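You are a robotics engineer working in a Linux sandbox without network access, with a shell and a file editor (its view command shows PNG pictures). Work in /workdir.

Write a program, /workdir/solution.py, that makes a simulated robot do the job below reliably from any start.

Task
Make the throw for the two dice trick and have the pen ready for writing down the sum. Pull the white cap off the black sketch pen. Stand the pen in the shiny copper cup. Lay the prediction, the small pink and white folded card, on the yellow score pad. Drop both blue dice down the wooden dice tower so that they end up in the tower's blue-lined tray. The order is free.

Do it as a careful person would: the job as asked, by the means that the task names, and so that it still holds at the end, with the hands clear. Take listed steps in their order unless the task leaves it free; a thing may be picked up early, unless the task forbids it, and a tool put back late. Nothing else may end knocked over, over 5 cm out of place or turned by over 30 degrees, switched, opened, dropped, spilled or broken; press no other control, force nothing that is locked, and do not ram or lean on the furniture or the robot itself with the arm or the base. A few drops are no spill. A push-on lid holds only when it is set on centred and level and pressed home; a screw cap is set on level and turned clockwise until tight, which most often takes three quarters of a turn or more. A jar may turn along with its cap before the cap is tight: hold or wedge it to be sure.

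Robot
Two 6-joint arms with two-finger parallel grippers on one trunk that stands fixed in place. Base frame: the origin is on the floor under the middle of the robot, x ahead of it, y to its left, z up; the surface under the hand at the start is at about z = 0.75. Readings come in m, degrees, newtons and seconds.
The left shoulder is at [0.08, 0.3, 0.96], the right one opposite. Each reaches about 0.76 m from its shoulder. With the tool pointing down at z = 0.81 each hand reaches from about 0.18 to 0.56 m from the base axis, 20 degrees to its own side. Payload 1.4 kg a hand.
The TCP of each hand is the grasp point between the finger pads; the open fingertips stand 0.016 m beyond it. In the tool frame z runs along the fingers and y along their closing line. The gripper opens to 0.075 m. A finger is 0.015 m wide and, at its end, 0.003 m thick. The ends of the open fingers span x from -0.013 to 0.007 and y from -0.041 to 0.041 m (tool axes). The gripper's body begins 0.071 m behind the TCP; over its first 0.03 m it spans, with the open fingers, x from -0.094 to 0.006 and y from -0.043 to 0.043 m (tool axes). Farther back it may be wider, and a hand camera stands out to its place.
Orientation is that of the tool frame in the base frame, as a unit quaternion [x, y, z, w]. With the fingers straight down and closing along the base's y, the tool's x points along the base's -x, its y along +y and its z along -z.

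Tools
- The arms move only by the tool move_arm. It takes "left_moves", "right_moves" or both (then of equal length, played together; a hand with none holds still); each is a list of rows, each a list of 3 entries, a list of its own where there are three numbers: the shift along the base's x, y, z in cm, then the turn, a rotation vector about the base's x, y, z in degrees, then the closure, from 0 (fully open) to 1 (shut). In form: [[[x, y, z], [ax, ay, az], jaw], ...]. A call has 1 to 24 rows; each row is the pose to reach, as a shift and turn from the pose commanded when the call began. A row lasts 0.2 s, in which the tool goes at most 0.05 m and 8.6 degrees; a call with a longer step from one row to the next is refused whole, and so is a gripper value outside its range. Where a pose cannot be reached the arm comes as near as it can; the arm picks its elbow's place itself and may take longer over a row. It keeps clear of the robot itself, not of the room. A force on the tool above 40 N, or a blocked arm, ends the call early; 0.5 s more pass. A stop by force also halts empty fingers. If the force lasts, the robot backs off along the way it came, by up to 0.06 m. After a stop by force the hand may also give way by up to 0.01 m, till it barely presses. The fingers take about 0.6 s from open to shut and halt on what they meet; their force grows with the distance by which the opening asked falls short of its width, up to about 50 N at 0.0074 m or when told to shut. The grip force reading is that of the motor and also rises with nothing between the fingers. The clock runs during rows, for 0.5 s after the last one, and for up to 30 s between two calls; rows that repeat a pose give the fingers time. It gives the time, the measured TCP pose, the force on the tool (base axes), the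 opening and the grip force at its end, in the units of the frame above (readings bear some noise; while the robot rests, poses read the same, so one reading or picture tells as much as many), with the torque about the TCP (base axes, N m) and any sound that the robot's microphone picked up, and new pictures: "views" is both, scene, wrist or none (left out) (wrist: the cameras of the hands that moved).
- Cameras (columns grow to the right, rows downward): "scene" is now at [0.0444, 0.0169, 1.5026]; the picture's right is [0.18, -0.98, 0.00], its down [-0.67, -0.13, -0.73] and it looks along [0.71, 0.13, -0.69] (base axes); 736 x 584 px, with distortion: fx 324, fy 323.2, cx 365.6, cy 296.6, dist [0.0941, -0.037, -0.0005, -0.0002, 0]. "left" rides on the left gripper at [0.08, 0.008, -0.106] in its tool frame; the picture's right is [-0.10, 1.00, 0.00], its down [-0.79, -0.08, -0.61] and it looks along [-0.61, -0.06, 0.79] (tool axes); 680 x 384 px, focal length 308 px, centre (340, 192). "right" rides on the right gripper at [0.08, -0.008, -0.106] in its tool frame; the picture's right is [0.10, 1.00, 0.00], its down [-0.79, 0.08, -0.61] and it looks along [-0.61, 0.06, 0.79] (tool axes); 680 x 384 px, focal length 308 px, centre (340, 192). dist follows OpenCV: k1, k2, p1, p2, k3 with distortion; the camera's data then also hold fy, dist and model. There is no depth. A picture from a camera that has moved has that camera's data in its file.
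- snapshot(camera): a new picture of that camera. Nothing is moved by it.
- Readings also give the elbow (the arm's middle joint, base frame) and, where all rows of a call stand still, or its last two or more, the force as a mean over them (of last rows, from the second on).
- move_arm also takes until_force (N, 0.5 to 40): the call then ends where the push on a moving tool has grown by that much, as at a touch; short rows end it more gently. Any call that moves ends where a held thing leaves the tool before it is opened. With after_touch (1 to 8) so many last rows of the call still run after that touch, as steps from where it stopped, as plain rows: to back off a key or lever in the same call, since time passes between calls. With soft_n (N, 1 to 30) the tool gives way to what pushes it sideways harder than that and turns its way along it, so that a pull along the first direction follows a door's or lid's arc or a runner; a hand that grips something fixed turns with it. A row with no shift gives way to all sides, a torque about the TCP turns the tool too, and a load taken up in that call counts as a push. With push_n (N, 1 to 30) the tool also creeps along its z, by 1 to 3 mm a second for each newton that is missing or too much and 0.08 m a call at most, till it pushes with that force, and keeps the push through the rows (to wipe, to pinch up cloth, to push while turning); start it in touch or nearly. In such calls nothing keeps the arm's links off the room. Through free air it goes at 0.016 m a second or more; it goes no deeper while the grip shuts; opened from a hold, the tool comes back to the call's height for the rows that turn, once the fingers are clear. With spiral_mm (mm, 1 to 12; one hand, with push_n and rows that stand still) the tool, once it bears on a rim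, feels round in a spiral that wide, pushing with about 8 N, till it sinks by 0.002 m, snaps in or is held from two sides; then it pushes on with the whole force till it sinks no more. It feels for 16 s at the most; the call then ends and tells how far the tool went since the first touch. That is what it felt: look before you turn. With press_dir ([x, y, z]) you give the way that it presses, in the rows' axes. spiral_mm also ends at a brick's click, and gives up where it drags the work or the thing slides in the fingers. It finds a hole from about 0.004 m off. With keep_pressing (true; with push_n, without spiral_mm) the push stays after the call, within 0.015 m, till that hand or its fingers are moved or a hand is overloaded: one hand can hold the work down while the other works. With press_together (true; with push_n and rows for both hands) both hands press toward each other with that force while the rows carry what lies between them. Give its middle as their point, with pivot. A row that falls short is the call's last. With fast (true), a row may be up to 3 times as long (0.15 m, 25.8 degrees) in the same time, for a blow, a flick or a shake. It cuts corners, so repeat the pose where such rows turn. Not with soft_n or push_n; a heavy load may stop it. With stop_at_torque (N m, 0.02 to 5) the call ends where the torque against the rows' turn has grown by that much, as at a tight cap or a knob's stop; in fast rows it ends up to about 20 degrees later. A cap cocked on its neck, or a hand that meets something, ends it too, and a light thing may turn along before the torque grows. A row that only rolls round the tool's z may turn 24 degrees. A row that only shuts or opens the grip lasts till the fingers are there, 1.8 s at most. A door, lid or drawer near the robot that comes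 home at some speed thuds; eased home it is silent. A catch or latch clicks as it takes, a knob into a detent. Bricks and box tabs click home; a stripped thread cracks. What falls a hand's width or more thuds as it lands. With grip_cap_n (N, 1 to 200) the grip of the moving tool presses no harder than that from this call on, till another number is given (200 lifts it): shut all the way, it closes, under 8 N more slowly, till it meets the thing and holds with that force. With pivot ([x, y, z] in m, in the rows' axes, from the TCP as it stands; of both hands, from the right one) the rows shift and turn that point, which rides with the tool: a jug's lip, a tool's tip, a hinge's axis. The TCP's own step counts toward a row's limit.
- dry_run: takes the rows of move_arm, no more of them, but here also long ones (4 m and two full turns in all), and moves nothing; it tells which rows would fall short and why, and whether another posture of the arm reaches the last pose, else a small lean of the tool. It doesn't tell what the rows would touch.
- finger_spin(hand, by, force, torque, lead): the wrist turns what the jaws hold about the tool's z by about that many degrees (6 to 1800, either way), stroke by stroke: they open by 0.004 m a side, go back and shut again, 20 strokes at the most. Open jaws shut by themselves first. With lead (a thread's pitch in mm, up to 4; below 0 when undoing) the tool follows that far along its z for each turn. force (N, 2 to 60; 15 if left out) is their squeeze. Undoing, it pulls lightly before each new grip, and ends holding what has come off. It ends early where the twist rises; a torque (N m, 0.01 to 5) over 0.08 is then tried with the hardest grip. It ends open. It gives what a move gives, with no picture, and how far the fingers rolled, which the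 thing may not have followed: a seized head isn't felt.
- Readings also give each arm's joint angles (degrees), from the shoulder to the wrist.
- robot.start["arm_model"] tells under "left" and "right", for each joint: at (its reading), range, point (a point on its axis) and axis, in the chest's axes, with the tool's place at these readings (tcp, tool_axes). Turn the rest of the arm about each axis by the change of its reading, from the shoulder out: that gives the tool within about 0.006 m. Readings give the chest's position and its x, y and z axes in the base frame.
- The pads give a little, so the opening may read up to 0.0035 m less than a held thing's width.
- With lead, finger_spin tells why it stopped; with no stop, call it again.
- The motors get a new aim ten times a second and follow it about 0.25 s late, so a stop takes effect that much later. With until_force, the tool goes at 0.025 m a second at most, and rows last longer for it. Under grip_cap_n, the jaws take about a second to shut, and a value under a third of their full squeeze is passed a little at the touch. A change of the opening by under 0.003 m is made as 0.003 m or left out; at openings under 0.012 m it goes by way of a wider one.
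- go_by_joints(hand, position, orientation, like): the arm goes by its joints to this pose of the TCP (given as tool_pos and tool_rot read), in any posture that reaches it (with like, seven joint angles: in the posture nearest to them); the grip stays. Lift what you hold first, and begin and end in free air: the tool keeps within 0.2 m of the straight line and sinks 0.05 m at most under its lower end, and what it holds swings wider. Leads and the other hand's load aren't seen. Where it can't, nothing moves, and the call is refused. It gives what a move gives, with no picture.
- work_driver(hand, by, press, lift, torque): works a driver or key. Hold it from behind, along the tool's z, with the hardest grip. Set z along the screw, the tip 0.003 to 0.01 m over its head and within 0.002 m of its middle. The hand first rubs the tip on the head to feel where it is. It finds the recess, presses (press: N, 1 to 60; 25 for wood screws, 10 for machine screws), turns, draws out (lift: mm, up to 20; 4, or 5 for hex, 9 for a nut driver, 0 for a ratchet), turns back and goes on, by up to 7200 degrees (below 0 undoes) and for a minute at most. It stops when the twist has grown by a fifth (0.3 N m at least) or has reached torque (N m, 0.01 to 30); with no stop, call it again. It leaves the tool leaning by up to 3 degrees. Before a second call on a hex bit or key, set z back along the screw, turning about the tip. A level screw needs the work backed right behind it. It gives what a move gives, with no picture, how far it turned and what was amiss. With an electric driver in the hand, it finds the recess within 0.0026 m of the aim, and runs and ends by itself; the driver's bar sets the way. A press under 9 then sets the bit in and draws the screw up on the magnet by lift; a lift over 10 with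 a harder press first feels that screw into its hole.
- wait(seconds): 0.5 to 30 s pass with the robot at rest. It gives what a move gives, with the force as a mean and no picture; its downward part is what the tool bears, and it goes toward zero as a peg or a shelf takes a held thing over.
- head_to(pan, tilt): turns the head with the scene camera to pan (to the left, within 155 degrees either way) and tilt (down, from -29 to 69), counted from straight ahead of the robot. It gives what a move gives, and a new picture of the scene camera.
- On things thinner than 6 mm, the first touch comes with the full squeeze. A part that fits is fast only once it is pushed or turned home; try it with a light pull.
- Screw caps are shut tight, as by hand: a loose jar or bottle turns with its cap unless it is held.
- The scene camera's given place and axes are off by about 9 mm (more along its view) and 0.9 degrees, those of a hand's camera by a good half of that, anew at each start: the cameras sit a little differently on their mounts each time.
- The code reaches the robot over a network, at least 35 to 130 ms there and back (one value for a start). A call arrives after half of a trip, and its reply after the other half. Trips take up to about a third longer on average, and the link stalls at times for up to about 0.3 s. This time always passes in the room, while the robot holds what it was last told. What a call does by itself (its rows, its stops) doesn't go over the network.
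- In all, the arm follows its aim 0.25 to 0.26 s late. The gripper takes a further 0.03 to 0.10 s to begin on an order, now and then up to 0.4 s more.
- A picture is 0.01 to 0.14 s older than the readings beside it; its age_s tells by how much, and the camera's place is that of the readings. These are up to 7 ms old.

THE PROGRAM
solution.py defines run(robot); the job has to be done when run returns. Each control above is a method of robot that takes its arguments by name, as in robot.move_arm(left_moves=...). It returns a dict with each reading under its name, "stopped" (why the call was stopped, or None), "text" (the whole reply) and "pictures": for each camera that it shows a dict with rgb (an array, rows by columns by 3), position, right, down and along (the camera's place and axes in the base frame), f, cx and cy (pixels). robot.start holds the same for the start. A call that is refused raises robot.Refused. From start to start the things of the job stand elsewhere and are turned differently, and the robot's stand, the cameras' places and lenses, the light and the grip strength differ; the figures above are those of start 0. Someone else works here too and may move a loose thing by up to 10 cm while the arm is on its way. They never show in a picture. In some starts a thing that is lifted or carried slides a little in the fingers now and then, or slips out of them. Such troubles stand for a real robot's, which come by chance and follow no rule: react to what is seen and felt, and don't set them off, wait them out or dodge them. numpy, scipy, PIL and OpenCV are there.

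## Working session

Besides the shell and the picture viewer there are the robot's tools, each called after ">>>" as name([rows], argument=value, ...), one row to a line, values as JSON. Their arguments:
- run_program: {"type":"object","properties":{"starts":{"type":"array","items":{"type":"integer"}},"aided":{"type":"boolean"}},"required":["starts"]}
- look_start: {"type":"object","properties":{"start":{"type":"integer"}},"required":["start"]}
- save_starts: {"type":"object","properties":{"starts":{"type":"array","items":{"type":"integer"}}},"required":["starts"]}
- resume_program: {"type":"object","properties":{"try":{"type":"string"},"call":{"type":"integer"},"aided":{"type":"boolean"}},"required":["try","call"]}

Start 0 reads:
time: 0.0
left_tool_pos: [0.3978, 0.3017, 0.8855]
left_tool_rot: [0.001, 1.0, 0.001, 0.002]
left_force: [-0.3, 0.4, 0.7]
left_ft_torque: [0.0, -0.02, -0.01]
left_width: 0.0749
left_gripper_force: 0.1
left_joint angles: [-0.2, 26.7, 0.0, 93.2, 59.9, 90.1, -0.3]
left_elbow: [0.199, 0.301, 1.1961]
right_tool_pos: [0.3982, -0.2996, 0.8843]
right_tool_rot: [-0.004, 1.0, -0.003, 0.002]
right_force: [-0.5, 0.1, -0.3]
right_ft_torque: [-0.03, 0.04, 0.0]
right_width: 0.0749
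right_gripper_force: 0.1
right_joint angles: [0.2, 26.8, 0.0, 93.3, 59.7, 90.3, -0.3]
right_elbow: [0.199, -0.2991, 1.196]
chest position: [0.0001, 0.0001, 0.96]
chest axes: [[1.0, 0.0, 0.0], [0.0, 1.0, 0.0], [0.0, 0.0, 1.0]]
head pan, tilt: [10.6, 43.4]
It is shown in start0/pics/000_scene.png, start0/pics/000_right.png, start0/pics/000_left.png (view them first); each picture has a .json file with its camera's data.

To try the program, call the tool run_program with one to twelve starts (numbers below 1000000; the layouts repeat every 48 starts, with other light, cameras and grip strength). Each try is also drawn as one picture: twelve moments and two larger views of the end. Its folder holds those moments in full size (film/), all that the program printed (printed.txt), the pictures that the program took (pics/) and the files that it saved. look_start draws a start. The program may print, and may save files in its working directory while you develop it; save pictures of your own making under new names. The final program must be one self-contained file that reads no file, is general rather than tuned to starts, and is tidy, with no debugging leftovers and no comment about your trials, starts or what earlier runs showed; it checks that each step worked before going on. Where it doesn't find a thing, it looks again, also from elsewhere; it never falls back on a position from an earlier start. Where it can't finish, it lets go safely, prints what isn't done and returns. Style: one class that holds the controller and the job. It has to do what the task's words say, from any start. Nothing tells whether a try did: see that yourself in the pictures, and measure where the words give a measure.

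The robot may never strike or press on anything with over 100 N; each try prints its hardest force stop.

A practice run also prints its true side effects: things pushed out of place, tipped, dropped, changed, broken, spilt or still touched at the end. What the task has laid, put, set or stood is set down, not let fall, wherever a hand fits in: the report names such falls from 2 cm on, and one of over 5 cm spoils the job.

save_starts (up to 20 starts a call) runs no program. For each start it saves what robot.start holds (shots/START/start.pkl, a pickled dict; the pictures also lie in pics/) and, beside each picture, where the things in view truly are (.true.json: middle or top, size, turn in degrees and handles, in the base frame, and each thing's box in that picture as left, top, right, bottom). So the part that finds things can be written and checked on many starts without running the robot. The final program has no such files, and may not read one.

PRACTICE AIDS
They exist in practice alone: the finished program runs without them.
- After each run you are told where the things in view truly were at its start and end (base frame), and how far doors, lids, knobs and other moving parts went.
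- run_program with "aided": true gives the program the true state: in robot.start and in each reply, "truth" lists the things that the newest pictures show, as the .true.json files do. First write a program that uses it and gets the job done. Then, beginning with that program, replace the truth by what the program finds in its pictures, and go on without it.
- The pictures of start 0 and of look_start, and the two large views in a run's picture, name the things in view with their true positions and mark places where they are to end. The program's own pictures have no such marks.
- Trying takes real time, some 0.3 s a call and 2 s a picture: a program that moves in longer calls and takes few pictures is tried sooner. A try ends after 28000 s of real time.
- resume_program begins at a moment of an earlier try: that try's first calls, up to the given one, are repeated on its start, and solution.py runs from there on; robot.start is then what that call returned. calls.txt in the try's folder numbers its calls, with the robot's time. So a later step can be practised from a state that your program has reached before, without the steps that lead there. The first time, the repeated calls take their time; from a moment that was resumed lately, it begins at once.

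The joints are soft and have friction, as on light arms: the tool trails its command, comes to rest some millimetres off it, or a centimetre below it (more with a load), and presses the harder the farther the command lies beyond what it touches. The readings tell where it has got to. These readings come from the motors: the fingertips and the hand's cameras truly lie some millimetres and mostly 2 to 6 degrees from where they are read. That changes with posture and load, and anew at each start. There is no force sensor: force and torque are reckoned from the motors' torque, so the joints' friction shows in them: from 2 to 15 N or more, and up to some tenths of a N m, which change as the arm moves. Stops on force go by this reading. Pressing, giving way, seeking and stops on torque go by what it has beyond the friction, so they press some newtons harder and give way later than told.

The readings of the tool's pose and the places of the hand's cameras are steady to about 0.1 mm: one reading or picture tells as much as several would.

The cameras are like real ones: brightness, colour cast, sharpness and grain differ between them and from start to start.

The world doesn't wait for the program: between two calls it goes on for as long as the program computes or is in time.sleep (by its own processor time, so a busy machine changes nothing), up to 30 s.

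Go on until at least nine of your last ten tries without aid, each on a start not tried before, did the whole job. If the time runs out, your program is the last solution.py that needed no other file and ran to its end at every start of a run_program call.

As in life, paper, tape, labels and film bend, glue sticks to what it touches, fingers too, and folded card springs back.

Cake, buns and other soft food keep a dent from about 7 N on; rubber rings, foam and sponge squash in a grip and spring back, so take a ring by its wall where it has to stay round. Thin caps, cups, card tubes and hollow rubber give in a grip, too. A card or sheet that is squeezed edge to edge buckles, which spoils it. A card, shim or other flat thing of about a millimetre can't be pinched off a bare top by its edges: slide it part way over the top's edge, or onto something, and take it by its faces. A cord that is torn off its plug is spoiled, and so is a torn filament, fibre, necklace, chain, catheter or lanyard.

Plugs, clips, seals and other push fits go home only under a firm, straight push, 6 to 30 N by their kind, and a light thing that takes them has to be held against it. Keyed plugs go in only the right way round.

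```bash
cd /workdir; ls -laR . | head -50; cat start0/pics/*.json; nproc; free -g; python3 -c "import cv2, scipy, numpy; print(cv2.__version__, scipy.__version__, numpy.__version__)"; pip list 2>/dev/null
```

```text
.:
total 16
drwxr-xr-x  4 agent agent 4096 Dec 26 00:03 .
drwxr-xr-x 22 root  root  4096 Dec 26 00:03 ..
drwxr-xr-x  2 agent agent 4096 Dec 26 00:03 pics
drwxr-xr-x  3 agent agent 4096 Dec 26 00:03 start0

./pics:
total 8
drwxr-xr-x 2 agent agent 4096 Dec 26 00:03 .
drwxr-xr-x 4 agent agent 4096 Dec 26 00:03 ..

./start0:
total 12
drwxr-xr-x 3 agent agent 4096 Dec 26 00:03 .
drwxr-xr-x 4 agent agent 4096 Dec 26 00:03 ..
drwxr-xr-x 2 agent agent 4096 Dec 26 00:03 pics

./start0/pics:
total 1240
drwxr-xr-x 2 agent agent   4096 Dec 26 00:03 .
drwxr-xr-x 3 agent agent   4096 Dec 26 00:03 ..
-rw-r--r-- 1 agent agent    198 Jan  1  1970 000_left.json
-rw-r--r-- 1 agent agent 310188 Jan  1  1970 000_left.png
-rw-r--r-- 1 agent agent    197 Jan  1  1970 000_right.json
-rw-r--r-- 1 agent agent 342014 Jan  1  1970 000_right.png
-rw-r--r-- 1 agent agent    277 Jan  1  1970 000_scene.json
-rw-r--r-- 1 agent agent 593568 Jan  1  1970 000_scene.png
{"position": [0.3179, 0.3101, 0.9914], "right": [0.0974, 0.9952, 0.0017], "down": [0.7842, -0.0778, 0.6157], "along": [0.6129, -0.0586, -0.788], "f": 307.9, "cx": 340.0, "cy": 192.0, "age_s": 0.042}{"position": [0.3189, -0.3074, 0.9906], "right": [-0.108, 0.9942, -0.0054], "down": [0.783, 0.0885, 0.6157], "along": [0.6126, 0.0624, -0.788], "f": 307.9, "cx": 340.0, "cy": 192.0, "age_s": 0.036}{"position": [0.0444, 0.0169, 1.5026], "right": [0.1846, -0.9828, 0.0], "down": [-0.6747, -0.1267, -0.7271], "along": [0.7146, 0.1342, -0.6865], "f": 324.0, "cx": 365.6, "cy": 296.6, "fy": 323.2, "dist": [0.0941, -0.037, -0.0005, -0.0002,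 0], "model": "radial", "age_s": 0.027}2
               total        used        free      shared  buff/cache   available
Mem:               3           0           3           0           0           3
Swap:              0           0           0
4.12.0 1.16.1 2.3.5
```

View /workdir/start0/pics/000_scene.png

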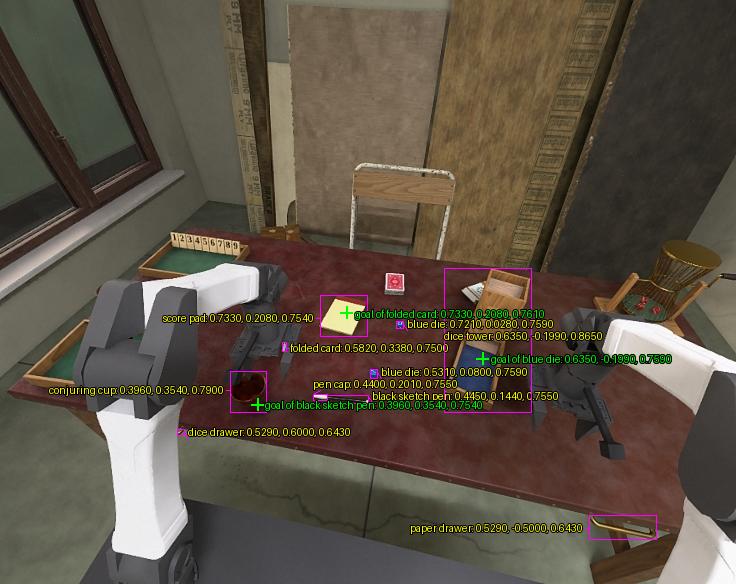

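View /workdir/start0/pics/000_right.png

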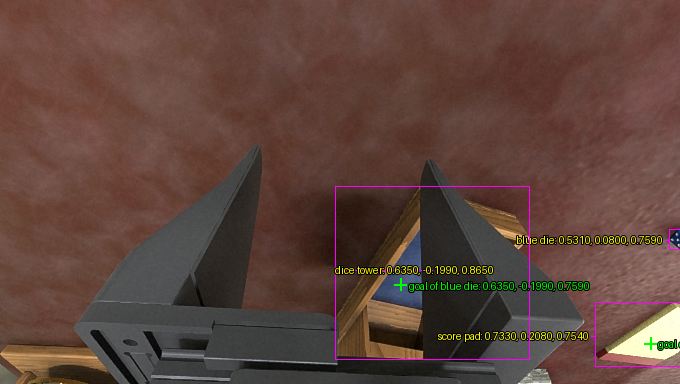

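View /workdir/start0/pics/000_left.png

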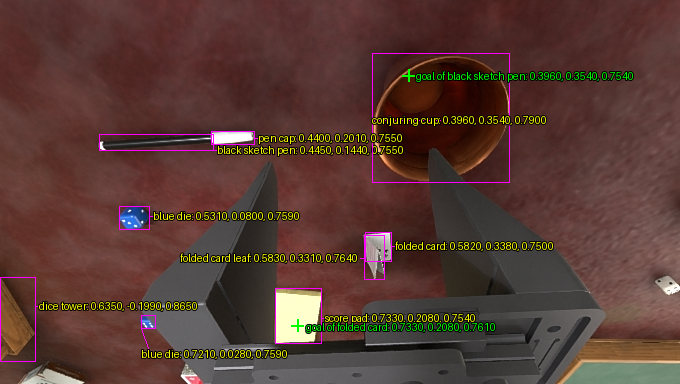

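>>> save_starts(starts=[0,1,2,3,4,5,6,7,8,9,10,11,12,13,14,15,16,17,18,19])

```text
shots/0: start.pkl, pics/000_scene.true.json, pics/000_right.true.json, pics/000_left.true.json
shots/1: start.pkl, pics/000_scene.true.json, pics/000_right.true.json, pics/000_left.true.json
shots/2: start.pkl, pics/000_scene.true.json, pics/000_right.true.json, pics/000_left.true.json
shots/3: start.pkl, pics/000_scene.true.json, pics/000_right.true.json, pics/000_left.true.json
shots/4: start.pkl, pics/000_scene.true.json, pics/000_right.true.json, pics/000_left.true.json
shots/5: start.pkl, pics/000_scene.true.json, pics/000_right.true.json, pics/000_left.true.json
shots/6: start.pkl, pics/000_scene.true.json, pics/000_right.true.json, pics/000_left.true.json
shots/7: start.pkl, pics/000_scene.true.json, pics/000_right.true.json, pics/000_left.true.json
shots/8: start.pkl, pics/000_scene.true.json, pics/000_right.true.json, pics/000_left.true.json
shots/9: start.pkl, pics/000_scene.true.json, pics/000_right.true.json, pics/000_left.true.json
shots/10: start.pkl, pics/000_scene.true.json, pics/000_right.true.json, pics/000_left.true.json
shots/11: start.pkl, pics/000_scene.true.json, pics/000_right.true.json, pics/000_left.true.json
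shots/12: start.pkl, pics/000_scene.true.json, pics/000_right.true.json, pics/000_left.true.json
shots/13: start.pkl, pics/000_scene.true.json, pics/000_right.true.json, pics/000_left.true.json
shots/14: start.pkl, pics/000_scene.true.json, pics/000_right.true.json, pics/000_left.true.json
shots/15: start.pkl, pics/000_scene.true.json, pics/000_right.true.json, pics/000_left.true.json
shots/16: start.pkl, pics/000_scene.true.json, pics/000_right.true.json, pics/000_left.true.json
shots/17: start.pkl, pics/000_scene.true.json, pics/000_right.true.json, pics/000_left.true.json
shots/18: start.pkl, pics/000_scene.true.json, pics/000_right.true.json, pics/000_left.true.json
shots/19: start.pkl, pics/000_scene.true.json, pics/000_right.true.json, pics/000_left.true.json
```

```bash
cd /workdir; ls -R shots/0; cat shots/0/pics/000_scene.true.json; echo; cat shots/0/pics/000_left.true.json; python3 -c "
import pickle
d=pickle.load(open('shots/0/start.pkl','rb'))
for k,v in d.items():
    if k=='pictures':
        for c,p in v.items(): print(c,{a:(b if a!='rgb' else b.shape) for a,b in p.items()})
    else: print(k,repr(v))
"
```

```text
shots/0:
pics
start.pkl

shots/0/pics:
000_left.json
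000_left.png
000_left.true.json
000_right.json
000_right.png
000_right.true.json
000_scene.json
000_scene.png
000_scene.true.json
{"time_s": 0.0, "things": [{"name": "black sketch pen", "centre": [0.445, 0.144, 0.755], "size": [0.008, 0.008, 0.128], "yaw": -85.0, "tilt": 90, "foot_top_z": [0.75, 0.759], "box": [327, 395, 368, 403]}, {"name": "copper cup", "top": [0.396, 0.354, 0.754], "size": [0.033, 0.033], "yaw": -2.0}, {"name": "folded card", "centre": [0.582, 0.338, 0.75], "size": [0.044, 0.029, 0.001], "yaw": 8.0, "tilt": 0, "foot_top_z": [0.75, 0.751], "box": [282, 342, 286, 351]}, {"name": "score pad", "centre": [0.733, 0.208, 0.754], "size": [0.105, 0.148, 0.008], "yaw": -98.0, "tilt": 0, "foot_top_z": [0.75, 0.758], "box": [320, 295, 367, 336]}, {"name": "blue die", "centre": [0.531, 0.08, 0.759], "size": [0.018, 0.018, 0.018], "yaw": -82.0, "tilt": 0, "foot_top_z": [0.75, 0.768], "box": [370, 369, 377, 378]}, {"name": "dice tower", "centre": [0.635, -0.199, 0.865], "size": [0.112, 0.27, 0.23], "yaw": -105.0, "tilt": 0, "foot_top_z": [0.75, 0.98], "box": [444, 268, 531, 412]}, {"name": "blue die", "centre": [0.721, 0.028, 0.759], "size": [0.018, 0.018, 0.018], "yaw": 0.0, "tilt": 0, "foot_top_z": [0.75, 0.768], "box": [396, 321, 403, 328]}, {"name": "conjuring cup", "centre": [0.396, 0.354, 0.79], "size": [0.078, 0.076, 0.081], "yaw": -2.0, "tilt": 0, "foot_top_z": [0.75, 0.831], "box": [230, 371, 266, 412]}, {"name": "pen cap", "centre": [0.44, 0.201, 0.755], "size": [0.01, 0.01, 0.034], "yaw": -85.0, "tilt": 90, "foot_top_z": [0.75, 0.76], "box": [313, 394, 327, 400]}, {"name": "folded card leaf", "centre": [0.583, 0.331, 0.764], "moves": "turns", "axis": [0.99, 0.14, 0.0], "pivot": [0.562, 0.321, 0.751], "now": 0.3, "shut_open": [-50.0, 120.0]}, {"name": "paper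 drawer", "centre": [0.529, -0.5, 0.643], "handles": [[0.325, -0.5, 0.662]], "moves": "slides", "axis": [-1.0, 0.0, 0.0], "now": 0.0, "shut_open": [0.0, 0.3], "box": [589, 515, 656, 539]}, {"name": "dice drawer", "centre": [0.529, 0.6, 0.643], "handles": [[0.325, 0.6, 0.662]], "moves": "slides", "axis": [-1.0, 0.0, 0.0], "now": 0.0, "shut_open": [0.0, 0.3], "box": [177, 429, 184, 435]}]}
{"time_s": 0.0, "things": [{"name": "black sketch pen", "centre": [0.445, 0.144, 0.755], "size": [0.008, 0.008, 0.128], "yaw": -85.0, "tilt": 90, "foot_top_z": [0.75, 0.759], "box": [99, 134, 213, 150]}, {"name": "copper cup", "top": [0.396, 0.354, 0.754], "size": [0.033, 0.033], "yaw": -2.0}, {"name": "folded card", "centre": [0.582, 0.338, 0.75], "size": [0.044, 0.029, 0.001], "yaw": 8.0, "tilt": 0, "foot_top_z": [0.75, 0.751], "box": [365, 232, 391, 261]}, {"name": "score pad", "centre": [0.733, 0.208, 0.754], "size": [0.105, 0.148, 0.008], "yaw": -98.0, "tilt": 0, "foot_top_z": [0.75, 0.758], "box": [275, 288, 321, 343]}, {"name": "blue die", "centre": [0.531, 0.08, 0.759], "size": [0.018, 0.018, 0.018], "yaw": -82.0, "tilt": 0, "foot_top_z": [0.75, 0.768], "box": [119, 206, 149, 229]}, {"name": "dice tower", "centre": [0.635, -0.199, 0.865], "size": [0.112, 0.27, 0.23], "yaw": -105.0, "tilt": 0, "foot_top_z": [0.75, 0.98], "box": [0, 277, 35, 361]}, {"name": "blue die", "centre": [0.721, 0.028, 0.759], "size": [0.018, 0.018, 0.018], "yaw": 0.0, "tilt": 0, "foot_top_z": [0.75, 0.768], "box": [141, 315, 155, 328]}, {"name": "conjuring cup", "centre": [0.396, 0.354, 0.79], "size": [0.078, 0.076, 0.081], "yaw": -2.0, "tilt": 0, "foot_top_z": [0.75, 0.831], "box": [372, 53, 509, 182]}, {"name": "pen cap", "centre": [0.44, 0.201, 0.755], "size": [0.01, 0.01, 0.034], "yaw": -85.0, "tilt":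 90, "foot_top_z": [0.75, 0.76], "box": [211, 131, 254, 144]}, {"name": "folded card leaf", "centre": [0.583, 0.331, 0.764], "moves": "turns", "axis": [0.99, 0.14, 0.0], "pivot": [0.562, 0.321, 0.751], "now": 0.3, "shut_open": [-50.0, 120.0], "box": [364, 235, 384, 279]}, {"name": "paper drawer", "centre": [0.529, -0.5, 0.643], "handles": [[0.325, -0.5, 0.662]], "moves": "slides", "axis": [-1.0, 0.0, 0.0], "now": 0.0, "shut_open": [0.0, 0.3]}, {"name": "dice drawer", "centre": [0.529, 0.6, 0.643], "handles": [[0.325, 0.6, 0.662]], "moves": "slides", "axis": [-1.0, 0.0, 0.0], "now": 0.0, "shut_open": [0.0, 0.3]}]}stopped None
text 'time: 0.0\nleft_tool_pos: [0.3978, 0.3017, 0.8855]\nleft_tool_rot: [0.001, 1.0, 0.001, 0.002]\nleft_force: [-0.3, 0.4, 0.7]\nleft_ft_torque: [0.0, -0.02, -0.01]\nleft_width: 0.0749\nleft_gripper_force: 0.1\nleft_joint angles: [-0.2, 26.7, 0.0, 93.2, 59.9, 90.1, -0.3]\nleft_elbow: [0.199, 0.301, 1.1961]\nright_tool_pos: [0.3982, -0.2996, 0.8843]\nright_tool_rot: [-0.004, 1.0, -0.003, 0.002]\nright_force: [-0.5, 0.1, -0.3]\nright_ft_torque: [-0.03, 0.04, 0.0]\nright_width: 0.0749\nright_gripper_force: 0.1\nright_joint angles: [0.2, 26.8, 0.0, 93.3, 59.7, 90.3, -0.3]\nright_elbow: [0.199, -0.2991, 1.196]\nchest position: [0.0001, 0.0001, 0.96]\nchest axes: [[1.0, 0.0, 0.0], [0.0, 1.0, 0.0], [0.0, 0.0, 1.0]]\nhead pan, tilt: [10.6, 43.4]'
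time 0.0
left_tool_pos [0.3978, 0.3017, 0.8855]
left_tool_rot [0.001, 1.0, 0.001, 0.002]
left_force [-0.3, 0.4, 0.7]
left_ft_torque [0.0, -0.02, -0.01]
left_width 0.0749
left_gripper_force 0.1
left_joint angles [-0.2, 26.7, 0.0, 93.2, 59.9, 90.1, -0.3]
left_elbow [0.199, 0.301, 1.1961]
right_tool_pos [0.3982, -0.2996, 0.8843]
right_tool_rot [-0.004, 1.0, -0.003, 0.002]
right_force [-0.5, 0.1, -0.3]
right_ft_torque [-0.03, 0.04, 0.0]
right_width 0.0749
right_gripper_force 0.1
right_joint angles [0.2, 26.8, 0.0, 93.3, 59.7, 90.3, -0.3]
right_elbow [0.199, -0.2991, 1.196]
chest position [0.0001, 0.0001, 0.96]
chest axes [[1.0, 0.0, 0.0], [0.0, 1.0, 0.0], [0.0, 0.0, 1.0]]
head pan, tilt [10.6, 43.4]
scene {'position': array([0.0444, 0.0169, 1.5026]), 'right': array([ 0.1846, -0.9828,  0.    ]), 'down': array([-0.6747, -0.1267, -0.7271]), 'along': array([ 0.7146,  0.1342, -0.6865]), 'f': 324.0, 'cx': 365.6, 'cy': 296.6, 'fy': 323.2, 'dist': array([ 0.0941, -0.037 , -0.0005, -0.0002,  0.    ]), 'model': 'radial', 'age_s': 0.027, 'rgb': (584, 736, 3)}
right {'position': array([ 0.3189, -0.3074,  0.9906]), 'right': array([-0.108 ,  0.9942, -0.0054]), 'down': array([0.783 , 0.0885, 0.6157]), 'along': array([ 0.6126,  0.0624, -0.788 ]), 'f': 307.9, 'cx': 340.0, 'cy': 192.0, 'age_s': 0.036, 'rgb': (384, 680, 3)}
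left {'position': array([0.3179, 0.3101, 0.9914]), 'right': array([0.0974, 0.9952, 0.0017]), 'down': array([ 0.7842, -0.0778,  0.6157]), 'along': array([ 0.6129, -0.0586, -0.788 ]), 'f': 307.9, 'cx': 340.0, 'cy': 192.0, 'age_s': 0.042, 'rgb': (384, 680, 3)}
arm_model {'left': {'at': [-0.24, 26.69, 0.0, 93.17, 59.94, 90.05, -0.32], 'range': [[-148.0, 173.0], [-88.0, 118.0], [0.0, 0.0], [2.0, 175.0], [-88.0, 88.0], [2.0, 178.0], [-118.0, 118.0]], 'point': [[0.06, 0.3, -0.0409], [0.08, 0.3001, 0.0], [0.08, 0.3001, 0.0], [0.1986, 0.3006, 0.2359], [0.4409, 0.3016, 0.166], [0.4807, 0.3018, 0.0921], [0.4413, 0.3016, 0.0567]], 'axis': [[0.0, 0.0, -1.0], [-0.0042, 1.0, 0.0], [0.0, 0.0, 0.0], [-0.0042, 1.0, 0.0], [-0.0042, 1.0, 0.0], [1.0, 0.0042, 0.0036], [-0.0036, -0.0009, 1.0]], 'slides': [False, False, False, False, False, False, False], 'tcp': [0.3978, 0.3018, -0.0745], 'tool_axes': [[-1.0, 0.0013, -0.0036], [0.0013, 1.0, 0.0009], [0.0036, 0.0009, -1.0]]}, 'right': {'at': [0.24, 26.78, 0.0, 93.27, 59.72, 90.3, -0.3], 'range': [[-148.0, 173.0], [-88.0, 118.0], [0.0, 0.0], [2.0, 175.0], [-88.0, 88.0], [2.0, 178.0], [-118.0, 118.0]], 'point': [[0.06, -0.3, -0.0409], [0.08, -0.2999, 0.0], [0.08, -0.2999, 0.0], [0.199, -0.2994, 0.2357], [0.4411, -0.2984, 0.1649], [0.4809, -0.2983, 0.0911], [0.4415, -0.2986, 0.0556]], 'axis': [[0.0, 0.0, 1.0], [-0.0041, 1.0, 0.0], [0.0, 0.0, 0.0], [-0.0041, 1.0, 0.0], [-0.0041, 1.0, 0.0], [-1.0, -0.0041, -0.004], [0.004, -0.0053, -1.0]], 'slides': [False, False, False, False, False, False, False], 'tcp': [0.398, -0.2997, -0.0756], 'tool_axes': [[-1.0, -0.0093, -0.004], [-0.0093, 0.9999, -0.0053], [0.004, -0.0053, -1.0]]}}
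```

```bash
cd /workdir; mkdir -p dev view; cat > dev/summ.py <<'E'
import json,glob,sys,pickle,os
for s in sorted(int(x) for x in os.listdir('shots')):
    th={}
    for c in ['scene','left','right']:
        for t in json.load(open(f'shots/{s}/pics/000_{c}.true.json'))['things']:
            key=(t['name'],tuple(t.get('centre',t.get('top'))))
            th.setdefault(key,t)
    d=pickle.load(open(f'shots/{s}/start.pkl','rb'))
    print('==',s,d['left_tool_pos'],d['right_tool_pos'],d['head pan, tilt'],d['chest position'],d['pictures']['scene']['position'],d['pictures']['scene']['f'],d['pictures']['left']['f'])
    for k,t in sorted(th.items()):
        if 'drawer' in k[0] or k[0]=='copper cup':continue
        print('   ',k[0],k[1],t.get('size'),t.get('yaw'),t.get('tilt'),t.get('now',''),t.get('foot_top_z',''))
E
python3 dev/summ.py
```

```text
== 0 [0.3978, 0.3017, 0.8855] [0.3982, -0.2996, 0.8843] [10.6, 43.4] [0.0001, 0.0001, 0.96] [0.0444 0.0169 1.5026] 324.0 307.9
    black sketch pen (0.445, 0.144, 0.755) [0.008, 0.008, 0.128] -85.0 90  [0.75, 0.759]
    blue die (0.531, 0.08, 0.759) [0.018, 0.018, 0.018] -82.0 0  [0.75, 0.768]
    blue die (0.721, 0.028, 0.759) [0.018, 0.018, 0.018] 0.0 0  [0.75, 0.768]
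    conjuring cup (0.396, 0.354, 0.79) [0.078, 0.076, 0.081] -2.0 0  [0.75, 0.831]
    dice tower (0.635, -0.199, 0.865) [0.112, 0.27, 0.23] -105.0 0  [0.75, 0.98]
    folded card (0.582, 0.338, 0.75) [0.044, 0.029, 0.001] 8.0 0  [0.75, 0.751]
    folded card leaf (0.583, 0.331, 0.764) None None None 0.3 
    pen cap (0.44, 0.201, 0.755) [0.01, 0.01, 0.034] -85.0 90  [0.75, 0.76]
    score pad (0.733, 0.208, 0.754) [0.105, 0.148, 0.008] -98.0 0  [0.75, 0.758]
== 1 [0.3982, 0.3024, 0.8846] [0.3998, -0.2992, 0.884] [5.0, 42.0] [-0.0, -0.0001, 0.96] [0.0468 0.0081 1.5048] 294.8 307.9
    black sketch pen (0.395, 0.044, 0.755) [0.008, 0.008, 0.128] -85.0 90  [0.75, 0.759]
    blue die (0.395, -0.07, 0.759) [0.018, 0.018, 0.018] 75.0 0  [0.75, 0.768]
    blue die (0.715, -0.148, 0.759) [0.018, 0.018, 0.018] -17.0 0  [0.75, 0.768]
    conjuring cup (0.523, 0.268, 0.79) [0.078, 0.076, 0.081] 41.0 0  [0.75, 0.831]
    dice tower (0.677, -0.336, 0.865) [0.112, 0.27, 0.23] 23.0 0  [0.75, 0.98]
    dice tray (0.395, 0.685, 0.769) [0.24, 0.19, 0.038] -88.0 0  [0.75, 0.788]
    folded card (0.425, 0.218, 0.75) [0.044, 0.029, 0.001] -178.0 0  [0.75, 0.751]
    folded card leaf (0.425, 0.225, 0.764) None None None 0.3 
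    pen cap (0.39, 0.101, 0.755) [0.01, 0.01, 0.034] -85.0 90  [0.75, 0.76]
    score pad (0.648, 0.022, 0.754) [0.105, 0.148, 0.008] -123.0 0  [0.75, 0.758]
    white die (0.55, 0.65, 0.758) [0.016, 0.016, 0.016] -78.0 0  [0.75, 0.766]
    white die (0.585, 0.595, 0.758) [0.016, 0.016, 0.016] -40.0 0  [0.75, 0.766]
    white die (0.615, 0.65, 0.758) [0.016, 0.016, 0.016] -110.0 0  [0.75, 0.766]
== 2 [0.3983, 0.3007, 0.8858] [0.3981, -0.2996, 0.8844] [3.1, 55.8] [0.0, 0.0002, 0.9599] [0.0323 0.0043 1.484 ] 331.8 307.9
    black sketch pen (0.395, 0.044, 0.755) [0.008, 0.008, 0.128] -85.0 90  [0.75, 0.759]
    blue die (0.475, -0.095, 0.759) [0.018, 0.018, 0.018] 178.0 0  [0.75, 0.768]
    blue die (0.597, -0.015, 0.759) [0.018, 0.018, 0.018] 23.0 0  [0.75, 0.768]
    conjuring cup (0.347, 0.203, 0.79) [0.078, 0.076, 0.081] 158.0 0  [0.75, 0.831]
    dice tower (0.617, -0.331, 0.865) [0.112, 0.27, 0.23] 26.0 0  [0.75, 0.98]
    dice tray (0.395, 0.685, 0.769) [0.24, 0.19, 0.038] -88.0 0  [0.75, 0.788]
    folded card (0.425, 0.267, 0.75) [0.044, 0.029, 0.001] -114.0 0  [0.75, 0.751]
    folded card leaf (0.419, 0.27, 0.764) None None None 0.3 
    pen cap (0.39, 0.101, 0.755) [0.01, 0.01, 0.034] -85.0 90  [0.75, 0.76]
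    score pad (0.587, 0.186, 0.754) [0.105, 0.148, 0.008] 137.0 0  [0.75, 0.758]
    white die (0.585, 0.595, 0.758) [0.016, 0.016, 0.016] -40.0 0  [0.75, 0.766]
    white die (0.615, 0.65, 0.758) [0.016, 0.016, 0.016] -110.0 0  [0.75, 0.766]
== 3 [0.3972, 0.2984, 0.8845] [0.397, -0.2995, 0.884] [-15.0, 48.5] [-0.0001, -0.0001, 0.96] [ 0.0379 -0.0226  1.4946] 342.7 307.9
    black sketch pen (0.395, 0.094, 0.755) [0.008, 0.008, 0.128] -85.0 90  [0.75, 0.759]
    blue die (0.427, -0.042, 0.759) [0.018, 0.018, 0.018] -93.0 0  [0.75, 0.768]
    blue die (0.56, 0.069, 0.759) [0.018, 0.018, 0.018] -114.0 0  [0.75, 0.768]
    conjuring cup (0.444, 0.274, 0.79) [0.078, 0.076, 0.081] -100.0 0  [0.75, 0.831]
    dice tower (0.546, -0.247, 0.865) [0.112, 0.27, 0.23] -133.0 0  [0.75, 0.98]
    folded card (0.53, 0.216, 0.75) [0.044, 0.029, 0.001] -170.0 0  [0.75, 0.751]
    folded card leaf (0.529, 0.223, 0.764) None None None 0.3 
    pen cap (0.39, 0.151, 0.755) [0.01, 0.01, 0.034] -85.0 90  [0.75, 0.76]
    score pad (0.664, 0.194, 0.754) [0.105, 0.148, 0.008] 114.0 0  [0.75, 0.758]
    white die (0.585, 0.645, 0.758) [0.016, 0.016, 0.016] -40.0 0  [0.75, 0.766]
== 4 [0.3987, 0.3021, 0.8859] [0.3985, -0.2999, 0.8843] [-8.3, 54.4] [0.0003, 0.0, 0.9598] [ 0.0334 -0.0116  1.4861] 315.6 307.9
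    black sketch pen (0.345, 0.144, 0.755) [0.008, 0.008, 0.128] -85.0 90  [0.75, 0.759]
    blue die (0.494, -0.049, 0.759) [0.018, 0.018, 0.018] -162.0 0  [0.75, 0.768]
    blue die (0.514, 0.031, 0.759) [0.018, 0.018, 0.018] 93.0 0  [0.75, 0.768]
    card box flap (0.793, -0.185, 0.758) None None None 37.0 
    card box tongue (0.794, -0.186, 0.769) None None None -7.0 
    conjuring cup (0.365, 0.37, 0.79) [0.078, 0.076, 0.081] -45.0 0  [0.75, 0.831]
    dice tower (0.566, -0.239, 0.865) [0.112, 0.27, 0.23] -38.0 0  [0.75, 0.98]
    folded card (0.444, 0.37, 0.75) [0.044, 0.029, 0.001] 93.0 0  [0.75, 0.751]
    folded card leaf (0.451, 0.371, 0.764) None None None 0.3 
    pen cap (0.34, 0.201, 0.755) [0.01, 0.01, 0.034] -85.0 90  [0.75, 0.76]
    score pad (0.63, 0.17, 0.754) [0.105, 0.148, 0.008] -108.0 0  [0.75, 0.758]
== 5 [0.3989, 0.2998, 0.8851] [0.3937, -0.301, 0.8843] [-19.7, 52.9] [0.0, -0.0, 0.9601] [ 0.0312 -0.0276  1.4881] 293.6 307.9
    black sketch pen (0.395, 0.044, 0.755) [0.008, 0.008, 0.128] -85.0 90  [0.75, 0.759]
    blue die (0.458, -0.056, 0.759) [0.018, 0.018, 0.018] 126.0 0  [0.75, 0.768]
    blue die (0.653, -0.044, 0.759) [0.018, 0.018, 0.018] -161.0 0  [0.75, 0.768]
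    conjuring cup (0.389, 0.186, 0.79) [0.078, 0.076, 0.081] 121.0 0  [0.75, 0.831]
    dice tower (0.601, -0.247, 0.865) [0.112, 0.27, 0.23] -107.0 0  [0.75, 0.98]
    dice tray (0.395, 0.685, 0.769) [0.24, 0.19, 0.038] -88.0 0  [0.75, 0.788]
    folded card (0.49, 0.09, 0.75) [0.044, 0.029, 0.001] -155.0 0  [0.75, 0.751]
    folded card leaf (0.487, 0.096, 0.764) None None None 0.3 
    pen cap (0.39, 0.101, 0.755) [0.01, 0.01, 0.034] -85.0 90  [0.75, 0.76]
    score pad (0.635, 0.203, 0.754) [0.105, 0.148, 0.008] 90.0 0  [0.75, 0.758]
    white die (0.55, 0.65, 0.758) [0.016, 0.016, 0.016] -78.0 0  [0.75, 0.766]
    white die (0.585, 0.595, 0.758) [0.016, 0.016, 0.016] -40.0 0  [0.75, 0.766]
    white die (0.615, 0.65, 0.758) [0.016, 0.016, 0.016] -110.0 0  [0.75, 0.766]
== 6 [0.3968, 0.2995, 0.8846] [0.3982, -0.2993, 0.8843] [-12.1, 53.3] [0.0001, -0.0002, 0.96] [ 0.0337 -0.017   1.4876] 296.0 307.9
    black sketch pen (0.345, 0.094, 0.755) [0.008, 0.008, 0.128] -85.0 90  [0.75, 0.759]
    blue die (0.366, -0.062, 0.759) [0.018, 0.018, 0.018] -11.0 0  [0.75, 0.768]
    blue die (0.499, 0.021, 0.759) [0.018, 0.018, 0.018] 2.0 0  [0.75, 0.768]
    card box (0.824, -0.277, 0.76) [0.068, 0.092, 0.02] -144.0 0  [0.75, 0.77]
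    card box flap (0.793, -0.235, 0.758) None None None 37.0 
    card box right tab (0.774, -0.256, 0.76) None None None 80.0 
    card box tongue (0.794, -0.236, 0.769) None None None -7.0 
    conjuring cup (0.372, 0.309, 0.79) [0.078, 0.076, 0.081] 179.0 0  [0.75, 0.831]
    dice tower (0.602, -0.287, 0.865) [0.112, 0.27, 0.23] 19.0 0  [0.75, 0.98]
    folded card (0.454, 0.382, 0.75) [0.044, 0.029, 0.001] -36.0 0  [0.75, 0.751]
    folded card leaf (0.45, 0.376, 0.764) None None None 0.3 
    pen cap (0.34, 0.151, 0.755) [0.01, 0.01, 0.034] -85.0 90  [0.75, 0.76]
    score pad (0.616, 0.179, 0.754) [0.105, 0.148, 0.008] -93.0 0  [0.75, 0.758]
    white die (0.535, 0.645, 0.758) [0.016, 0.016, 0.016] -40.0 0  [0.75, 0.766]
== 7 [0.3971, 0.2974, 0.8848] [0.3963, -0.2991, 0.884] [22.9, 55.3] [-0.0001, -0.0002, 0.96] [0.0268 0.0307 1.4847] 290.5 307.9
    black sketch pen (0.395, 0.144, 0.755) [0.008, 0.008, 0.128] -85.0 90  [0.75, 0.759]
    blue die (0.381, 0.002, 0.759) [0.018, 0.018, 0.018] 88.0 0  [0.75, 0.768]
    blue die (0.649, 0.075, 0.759) [0.018, 0.018, 0.018] 141.0 0  [0.75, 0.768]
    conjuring cup (0.326, 0.344, 0.79) [0.078, 0.076, 0.081] 88.0 0  [0.75, 0.831]
    dice tower (0.61, -0.076, 0.865) [0.112, 0.27, 0.23] -69.0 0  [0.75, 0.98]
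    folded card (0.513, 0.369, 0.75) [0.044, 0.029, 0.001] 49.0 0  [0.75, 0.751]
    folded card leaf (0.518, 0.364, 0.764) None None None 0.3 
    pen cap (0.39, 0.201, 0.755) [0.01, 0.01, 0.034] -85.0 90  [0.75, 0.76]
    score pad (0.617, 0.191, 0.754) [0.105, 0.148, 0.008] -147.0 0  [0.75, 0.758]
== 8 [0.3985, 0.2979, 0.8857] [0.3977, -0.3023, 0.8843] [-5.6, 50.6] [-0.0, -0.0, 0.9601] [ 0.0381 -0.0082  1.4915] 294.8 307.9
    black sketch pen (0.395, 0.094, 0.755) [0.008, 0.008, 0.128] -85.0 90  [0.75, 0.759]
    blue die (0.519, -0.091, 0.759) [0.018, 0.018, 0.018] -17.0 0  [0.75, 0.768]
    blue die (0.565, -0.002, 0.759) [0.018, 0.018, 0.018] -133.0 0  [0.75, 0.768]
    conjuring cup (0.367, 0.293, 0.79) [0.078, 0.076, 0.081] 163.0 0  [0.75, 0.831]
    dice tower (0.672, -0.285, 0.865) [0.112, 0.27, 0.23] -179.0 0  [0.75, 0.98]
    folded card (0.511, 0.355, 0.75) [0.044, 0.029, 0.001] -120.0 0  [0.75, 0.751]
    folded card leaf (0.505, 0.358, 0.764) None None None 0.3 
    pen cap (0.39, 0.151, 0.755) [0.01, 0.01, 0.034] -85.0 90  [0.75, 0.76]
    score pad (0.644, 0.109, 0.754) [0.105, 0.148, 0.008] 100.0 0  [0.75, 0.758]
    white die (0.585, 0.645, 0.758) [0.016, 0.016, 0.016] -40.0 0  [0.75, 0.766]
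== 9 [0.3972, 0.2995, 0.8845] [0.3035, -0.3001, 0.8844] [-8.6, 56.8] [-0.0001, -0.0, 0.96] [ 0.0303 -0.0115  1.4827] 356.5 307.9
    black sketch pen (0.345, 0.144, 0.755) [0.008, 0.008, 0.128] -85.0 90  [0.75, 0.759]
    blue die (0.459, 0.159, 0.759) [0.018, 0.018, 0.018] 101.0 0  [0.75, 0.768]
    blue die (0.502, 0.05, 0.759) [0.018, 0.018, 0.018] -105.0 0  [0.75, 0.768]
    conjuring cup (0.301, 0.359, 0.79) [0.078, 0.076, 0.081] 77.0 0  [0.75, 0.831]
    dice tower (0.503, -0.29, 0.865) [0.112, 0.27, 0.23] -136.0 0  [0.75, 0.98]
    folded card (0.457, 0.293, 0.75) [0.044, 0.029, 0.001] -50.0 0  [0.75, 0.751]
    folded card leaf (0.452, 0.289, 0.764) None None None 0.3 
    pen cap (0.34, 0.201, 0.755) [0.01, 0.01, 0.034] -85.0 90  [0.75, 0.76]
    score pad (0.654, 0.107, 0.754) [0.105, 0.148, 0.008] 137.0 0  [0.75, 0.758]
== 10 [0.3969, 0.2993, 0.8853] [0.3971, -0.2975, 0.8847] [2.0, 46.7] [-0.0, 0.0001, 0.96] [0.0426 0.003  1.4973] 298.2 307.9
    black sketch pen (0.345, 0.094, 0.755) [0.008, 0.008, 0.128] -85.0 90  [0.75, 0.759]
    blue die (0.398, -0.063, 0.759) [0.018, 0.018, 0.018] -93.0 0  [0.75, 0.768]
    blue die (0.657, 0.02, 0.759) [0.018, 0.018, 0.018] 118.0 0  [0.75, 0.768]
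    card box (0.824, -0.277, 0.76) [0.068, 0.092, 0.02] -144.0 0  [0.75, 0.77]
    card box flap (0.793, -0.235, 0.758) None None None 37.0 
    card box tongue (0.794, -0.236, 0.769) None None None -7.0 
    conjuring cup (0.304, 0.322, 0.79) [0.078, 0.076, 0.081] 8.0 0  [0.75, 0.831]
    dice tower (0.513, -0.266, 0.865) [0.112, 0.27, 0.23] -128.0 0  [0.75, 0.98]
    folded card (0.496, 0.291, 0.75) [0.044, 0.029, 0.001] -71.0 0  [0.75, 0.751]
    folded card leaf (0.489, 0.289, 0.764) None None None 0.3 
    pen cap (0.34, 0.151, 0.755) [0.01, 0.01, 0.034] -85.0 90  [0.75, 0.76]
    score pad (0.538, 0.067, 0.754) [0.105, 0.148, 0.008] -72.0 0  [0.75, 0.758]
    white die (0.535, 0.645, 0.758) [0.016, 0.016, 0.016] -40.0 0  [0.75, 0.766]
== 11 [0.3966, 0.3027, 0.8869] [0.3975, -0.3024, 0.8857] [-16.2, 57.6] [-0.0, 0.0001, 0.9598] [ 0.0272 -0.0212  1.4816] 292.9 307.9
    black sketch pen (0.345, 0.044, 0.755) [0.008, 0.008, 0.128] -85.0 90  [0.75, 0.759]
    blue die (0.364, -0.079, 0.759) [0.018, 0.018, 0.018] 113.0 0  [0.75, 0.768]
    blue die (0.585, -0.125, 0.759) [0.018, 0.018, 0.018] -180.0 0  [0.75, 0.768]
    card box tongue (0.794, -0.286, 0.769) None None None -7.0 
    conjuring cup (0.41, 0.1, 0.79) [0.078, 0.076, 0.081] 176.0 0  [0.75, 0.831]
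    dice tower (0.543, -0.385, 0.865) [0.112, 0.27, 0.23] 133.0 0  [0.75, 0.98]
    dice tray (0.345, 0.685, 0.769) [0.24, 0.19, 0.038] -88.0 0  [0.75, 0.788]
    folded card (0.423, 0.283, 0.75) [0.044, 0.029, 0.001] -63.0 0  [0.75, 0.751]
    folded card leaf (0.416, 0.28, 0.764) None None None 0.3 
    pen cap (0.34, 0.101, 0.755) [0.01, 0.01, 0.034] -85.0 90  [0.75, 0.76]
    score pad (0.651, 0.063, 0.754) [0.105, 0.148, 0.008] -142.0 0  [0.75, 0.758]
    white die (0.5, 0.65, 0.758) [0.016, 0.016, 0.016] -78.0 0  [0.75, 0.766]
    white die (0.535, 0.595, 0.758) [0.016, 0.016, 0.016] -40.0 0  [0.75, 0.766]
    white die (0.565, 0.65, 0.758) [0.016, 0.016, 0.016] -110.0 0  [0.75, 0.766]
== 12 [0.3958, 0.3014, 0.8875] [0.3049, -0.3001, 0.8841] [-11.1, 60.2] [0.0, -0.0001, 0.9599] [ 0.0255 -0.0141  1.4783] 363.9 307.9
    black sketch pen (0.345, 0.094, 0.755) [0.008, 0.008, 0.128] -85.0 90  [0.75, 0.759]
    blue die (0.458, -0.128, 0.759) [0.018, 0.018, 0.018] -160.0 0  [0.75, 0.768]
    blue die (0.642, -0.134, 0.759) [0.018, 0.018, 0.018] -80.0 0  [0.75, 0.768]
    conjuring cup (0.309, 0.246, 0.79) [0.078, 0.076, 0.081] 50.0 0  [0.75, 0.831]
    dice tower (0.467, -0.302, 0.865) [0.112, 0.27, 0.23] -60.0 0  [0.75, 0.98]
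    folded card (0.378, 0.356, 0.75) [0.044, 0.029, 0.001] 126.0 0  [0.75, 0.751]
    folded card leaf (0.384, 0.361, 0.764) None None None 0.3 
    pen cap (0.34, 0.151, 0.755) [0.01, 0.01, 0.034] -85.0 90  [0.75, 0.76]
    score pad (0.549, 0.103, 0.754) [0.105, 0.148, 0.008] -80.0 0  [0.75, 0.758]
    white die (0.535, 0.645, 0.758) [0.016, 0.016, 0.016] -40.0 0  [0.75, 0.766]
== 13 [0.3964, 0.2991, 0.8854] [0.3979, -0.3018, 0.8845] [-4.7, 51.5] [-0.0, -0.0003, 0.9598] [ 0.0373 -0.0068  1.4902] 302.7 307.9
    black sketch pen (0.445, 0.044, 0.755) [0.008, 0.008, 0.128] -85.0 90  [0.75, 0.759]
    blue die (0.599, -0.084, 0.759) [0.018, 0.018, 0.018] 133.0 0  [0.75, 0.768]
    blue die (0.761, -0.121, 0.759) [0.018, 0.018, 0.018] -137.0 0  [0.75, 0.768]
    conjuring cup (0.359, 0.101, 0.79) [0.078, 0.076, 0.081] -54.0 0  [0.75, 0.831]
    dice tower (0.615, -0.374, 0.865) [0.112, 0.27, 0.23] -155.0 0  [0.75, 0.98]
    dice tray (0.445, 0.685, 0.769) [0.24, 0.19, 0.038] -88.0 0  [0.75, 0.788]
    folded card leaf (0.564, 0.168, 0.764) None None None 0.3 
    pen cap (0.44, 0.101, 0.755) [0.01, 0.01, 0.034] -85.0 90  [0.75, 0.76]
    score pad (0.659, 0.034, 0.754) [0.105, 0.148, 0.008] 6.0 0  [0.75, 0.758]
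    white die (0.6, 0.65, 0.758) [0.016, 0.016, 0.016] -78.0 0  [0.75, 0.766]
    white die (0.635, 0.595, 0.758) [0.016, 0.016, 0.016] -40.0 0  [0.75, 0.766]
== 14 [0.3978, 0.298, 0.8859] [0.3976, -0.3032, 0.8841] [5.6, 56.8] [0.0, 0.0001, 0.9598] [0.0308 0.0075 1.4826] 357.3 307.9
    black sketch pen (0.395, 0.144, 0.755) [0.008, 0.008, 0.128] -85.0 90  [0.75, 0.759]
    blue die (0.47, 0.052, 0.759) [0.018, 0.018, 0.018] -29.0 0  [0.75, 0.768]
    blue die (0.549, -0.046, 0.759) [0.018, 0.018, 0.018] -157.0 0  [0.75, 0.768]
    conjuring cup (0.397, 0.401, 0.79) [0.078, 0.076, 0.081] 20.0 0  [0.75, 0.831]
    dice tower (0.635, -0.225, 0.865) [0.112, 0.27, 0.23] -177.0 0  [0.75, 0.98]
    folded card (0.483, 0.341, 0.75) [0.044, 0.029, 0.001] 178.0 0  [0.75, 0.751]
    folded card leaf (0.484, 0.349, 0.764) None None None 0.3 
    pen cap (0.39, 0.201, 0.755) [0.01, 0.01, 0.034] -85.0 90  [0.75, 0.76]
    score pad (0.602, 0.087, 0.754) [0.105, 0.148, 0.008] -97.0 0  [0.75, 0.758]
== 15 [0.3985, 0.301, 0.886] [0.3981, -0.2995, 0.8846] [3.3, 57.9] [-0.0001, 0.0001, 0.96] [0.0297 0.0044 1.4813] 357.1 307.9
    black sketch pen (0.345, 0.144, 0.755) [0.008, 0.008, 0.128] -85.0 90  [0.75, 0.759]
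    blue die (0.408, 0.068, 0.759) [0.018, 0.018, 0.018] 110.0 0  [0.75, 0.768]
    blue die (0.515, 0.074, 0.759) [0.018, 0.018, 0.018] -120.0 0  [0.75, 0.768]
    card box right tab (0.774, -0.206, 0.76) None None None 80.0 
    card box tongue (0.794, -0.186, 0.769) None None None -7.0 
    conjuring cup (0.306, 0.332, 0.79) [0.078, 0.076, 0.081] 46.0 0  [0.75, 0.831]
    dice tower (0.629, -0.072, 0.865) [0.112, 0.27, 0.23] -9.0 0  [0.75, 0.98]
    folded card (0.471, 0.293, 0.75) [0.044, 0.029, 0.001] 10.0 0  [0.75, 0.751]
    folded card leaf (0.472, 0.286, 0.764) None None None 0.3 
    pen cap (0.34, 0.201, 0.755) [0.01, 0.01, 0.034] -85.0 90  [0.75, 0.76]
    score pad (0.56, 0.19, 0.754) [0.105, 0.148, 0.008] 168.0 0  [0.75, 0.758]
== 16 [0.3998, 0.2999, 0.8856] [0.3972, -0.2975, 0.8842] [-2.0, 57.1] [0.0001, -0.0001, 0.9599] [ 0.0308 -0.0027  1.4823] 296.8 307.9
    black sketch pen (0.395, 0.144, 0.755) [0.008, 0.008, 0.128] -85.0 90  [0.75, 0.759]
    blue die (0.528, 0.068, 0.759) [0.018, 0.018, 0.018] -163.0 0  [0.75, 0.768]
    blue die (0.684, -0.015, 0.759) [0.018, 0.018, 0.018] 100.0 0  [0.75, 0.768]
    conjuring cup (0.537, 0.302, 0.79) [0.078, 0.076, 0.081] -3.0 0  [0.75, 0.831]
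    dice tower (0.562, -0.244, 0.865) [0.112, 0.27, 0.23] -178.0 0  [0.75, 0.98]
    folded card (0.526, 0.384, 0.75) [0.044, 0.029, 0.001] 64.0 0  [0.75, 0.751]
    folded card leaf (0.532, 0.381, 0.764) None None None 0.3 
    pen cap (0.39, 0.201, 0.755) [0.01, 0.01, 0.034] -85.0 90  [0.75, 0.76]
    score pad (0.674, 0.137, 0.754) [0.105, 0.148, 0.008] -178.0 0  [0.75, 0.758]
== 17 [0.3985, 0.2994, 0.8858] [0.3983, -0.3001, 0.8844] [-9.5, 52.5] [-0.0, 0.0, 0.96] [ 0.0353 -0.0135  1.4886] 366.6 307.9
    black sketch pen (0.395, 0.094, 0.755) [0.008, 0.008, 0.128] -85.0 90  [0.75, 0.759]
    blue die (0.436, -0.142, 0.759) [0.018, 0.018, 0.018] -173.0 0  [0.75, 0.768]
    blue die (0.657, -0.074, 0.759) [0.018, 0.018, 0.018] 131.0 0  [0.75, 0.768]
    conjuring cup (0.325, 0.256, 0.79) [0.078, 0.076, 0.081] 53.0 0  [0.75, 0.831]
    dice tower (0.543, -0.335, 0.865) [0.112, 0.27, 0.23] -30.0 0  [0.75, 0.98]
    folded card (0.458, 0.107, 0.75) [0.044, 0.029, 0.001] -164.0 0  [0.75, 0.751]
    folded card leaf (0.456, 0.114, 0.764) None None None 0.3 
    pen cap (0.39, 0.151, 0.755) [0.01, 0.01, 0.034] -85.0 90  [0.75, 0.76]
    score pad (0.627, 0.242, 0.754) [0.105, 0.148, 0.008] -31.0 0  [0.75, 0.758]
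    white die (0.585, 0.645, 0.758) [0.016, 0.016, 0.016] -40.0 0  [0.75, 0.766]
== 18 [0.3967, 0.3007, 0.8851] [0.3937, -0.3002, 0.8841] [5.8, 44.3] [-0.0, -0.0, 0.9601] [0.0446 0.0092 1.5011] 299.0 307.9
    black sketch pen (0.445, 0.094, 0.755) [0.008, 0.008, 0.128] -85.0 90  [0.75, 0.759]
    blue die (0.5, 0.002, 0.759) [0.018, 0.018, 0.018] 143.0 0  [0.75, 0.768]
    blue die (0.711, -0.037, 0.759) [0.018, 0.018, 0.018] 153.0 0  [0.75, 0.768]
    conjuring cup (0.415, 0.241, 0.79) [0.078, 0.076, 0.081] 13.0 0  [0.75, 0.831]
    dice tower (0.609, -0.184, 0.865) [0.112, 0.27, 0.23] -78.0 0  [0.75, 0.98]
    folded card (0.569, 0.329, 0.75) [0.044, 0.029, 0.001] -149.0 0  [0.75, 0.751]
    folded card leaf (0.566, 0.336, 0.764) None None None 0.3 
    pen cap (0.44, 0.151, 0.755) [0.01, 0.01, 0.034] -85.0 90  [0.75, 0.76]
    score pad (0.609, 0.18, 0.754) [0.105, 0.148, 0.008] -149.0 0  [0.75, 0.758]
    white die (0.635, 0.645, 0.758) [0.016, 0.016, 0.016] -40.0 0  [0.75, 0.766]
== 19 [0.3995, 0.3032, 0.8856] [0.306, -0.3001, 0.8845] [-7.1, 53.7] [0.0001, -0.0001, 0.9602] [ 0.0344 -0.0101  1.487 ] 307.2 307.9
    black sketch pen (0.345, 0.144, 0.755) [0.008, 0.008, 0.128] -85.0 90  [0.75, 0.759]
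    blue die (0.436, 0.105, 0.759) [0.018, 0.018, 0.018] 169.0 0  [0.75, 0.768]
    blue die (0.52, 0.061, 0.759) [0.018, 0.018, 0.018] 127.0 0  [0.75, 0.768]
    conjuring cup (0.344, 0.302, 0.79) [0.078, 0.076, 0.081] 24.0 0  [0.75, 0.831]
    dice tower (0.537, -0.219, 0.865) [0.112, 0.27, 0.23] -174.0 0  [0.75, 0.98]
    folded card (0.414, 0.184, 0.75) [0.044, 0.029, 0.001] -135.0 0  [0.75, 0.751]
    folded card leaf (0.409, 0.189, 0.764) None None None 0.3 
    pen cap (0.34, 0.201, 0.755) [0.01, 0.01, 0.034] -85.0 90  [0.75, 0.76]
    score pad (0.549, 0.27, 0.754) [0.105, 0.148, 0.008] 8.0 0  [0.75, 0.758]
```

```bash
cd /workdir; cat > dev/mont.py <<'E'
import sys,cv2,numpy as np
def montage(files,out,cols=2,scale=1.0,crop=None):
    ims=[]
    for f in files:
        im=cv2.imread(f) if isinstance(f,str) else f
        if crop: im=im[crop[1]:crop[3],crop[0]:crop[2]]
        im=cv2.resize(im,None,fx=scale,fy=scale,interpolation=cv2.INTER_CUBIC if scale>1 else cv2.INTER_AREA)
        if isinstance(f,str): cv2.putText(im,f[-34:],(3,14),0,0.45,(0,255,255),1)
        ims.append(im)
    h=max(i.shape[0] for i in ims);w=max(i.shape[1] for i in ims)
    rows=(len(ims)+cols-1)//cols
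    M=np.zeros((rows*h,cols*w,3),np.uint8)
    for k,i in enumerate(ims):
        M[k//cols*h:k//cols*h+i.shape[0],k%cols*w:k%cols*w+i.shape[1]]=i
    cv2.imwrite(out,M)
if __name__=='__main__':
    montage(sys.argv[4:],sys.argv[1],int(sys.argv[2]),float(sys.argv[3]))
E
python3 dev/mont.py view/a.png 2 1 shots/{0,1,2,3}/pics/000_scene.png;python3 dev/mont.py view/b.png 2 1 shots/{4,5,6,7}/pics/000_scene.png
```

```text
(no output)
```

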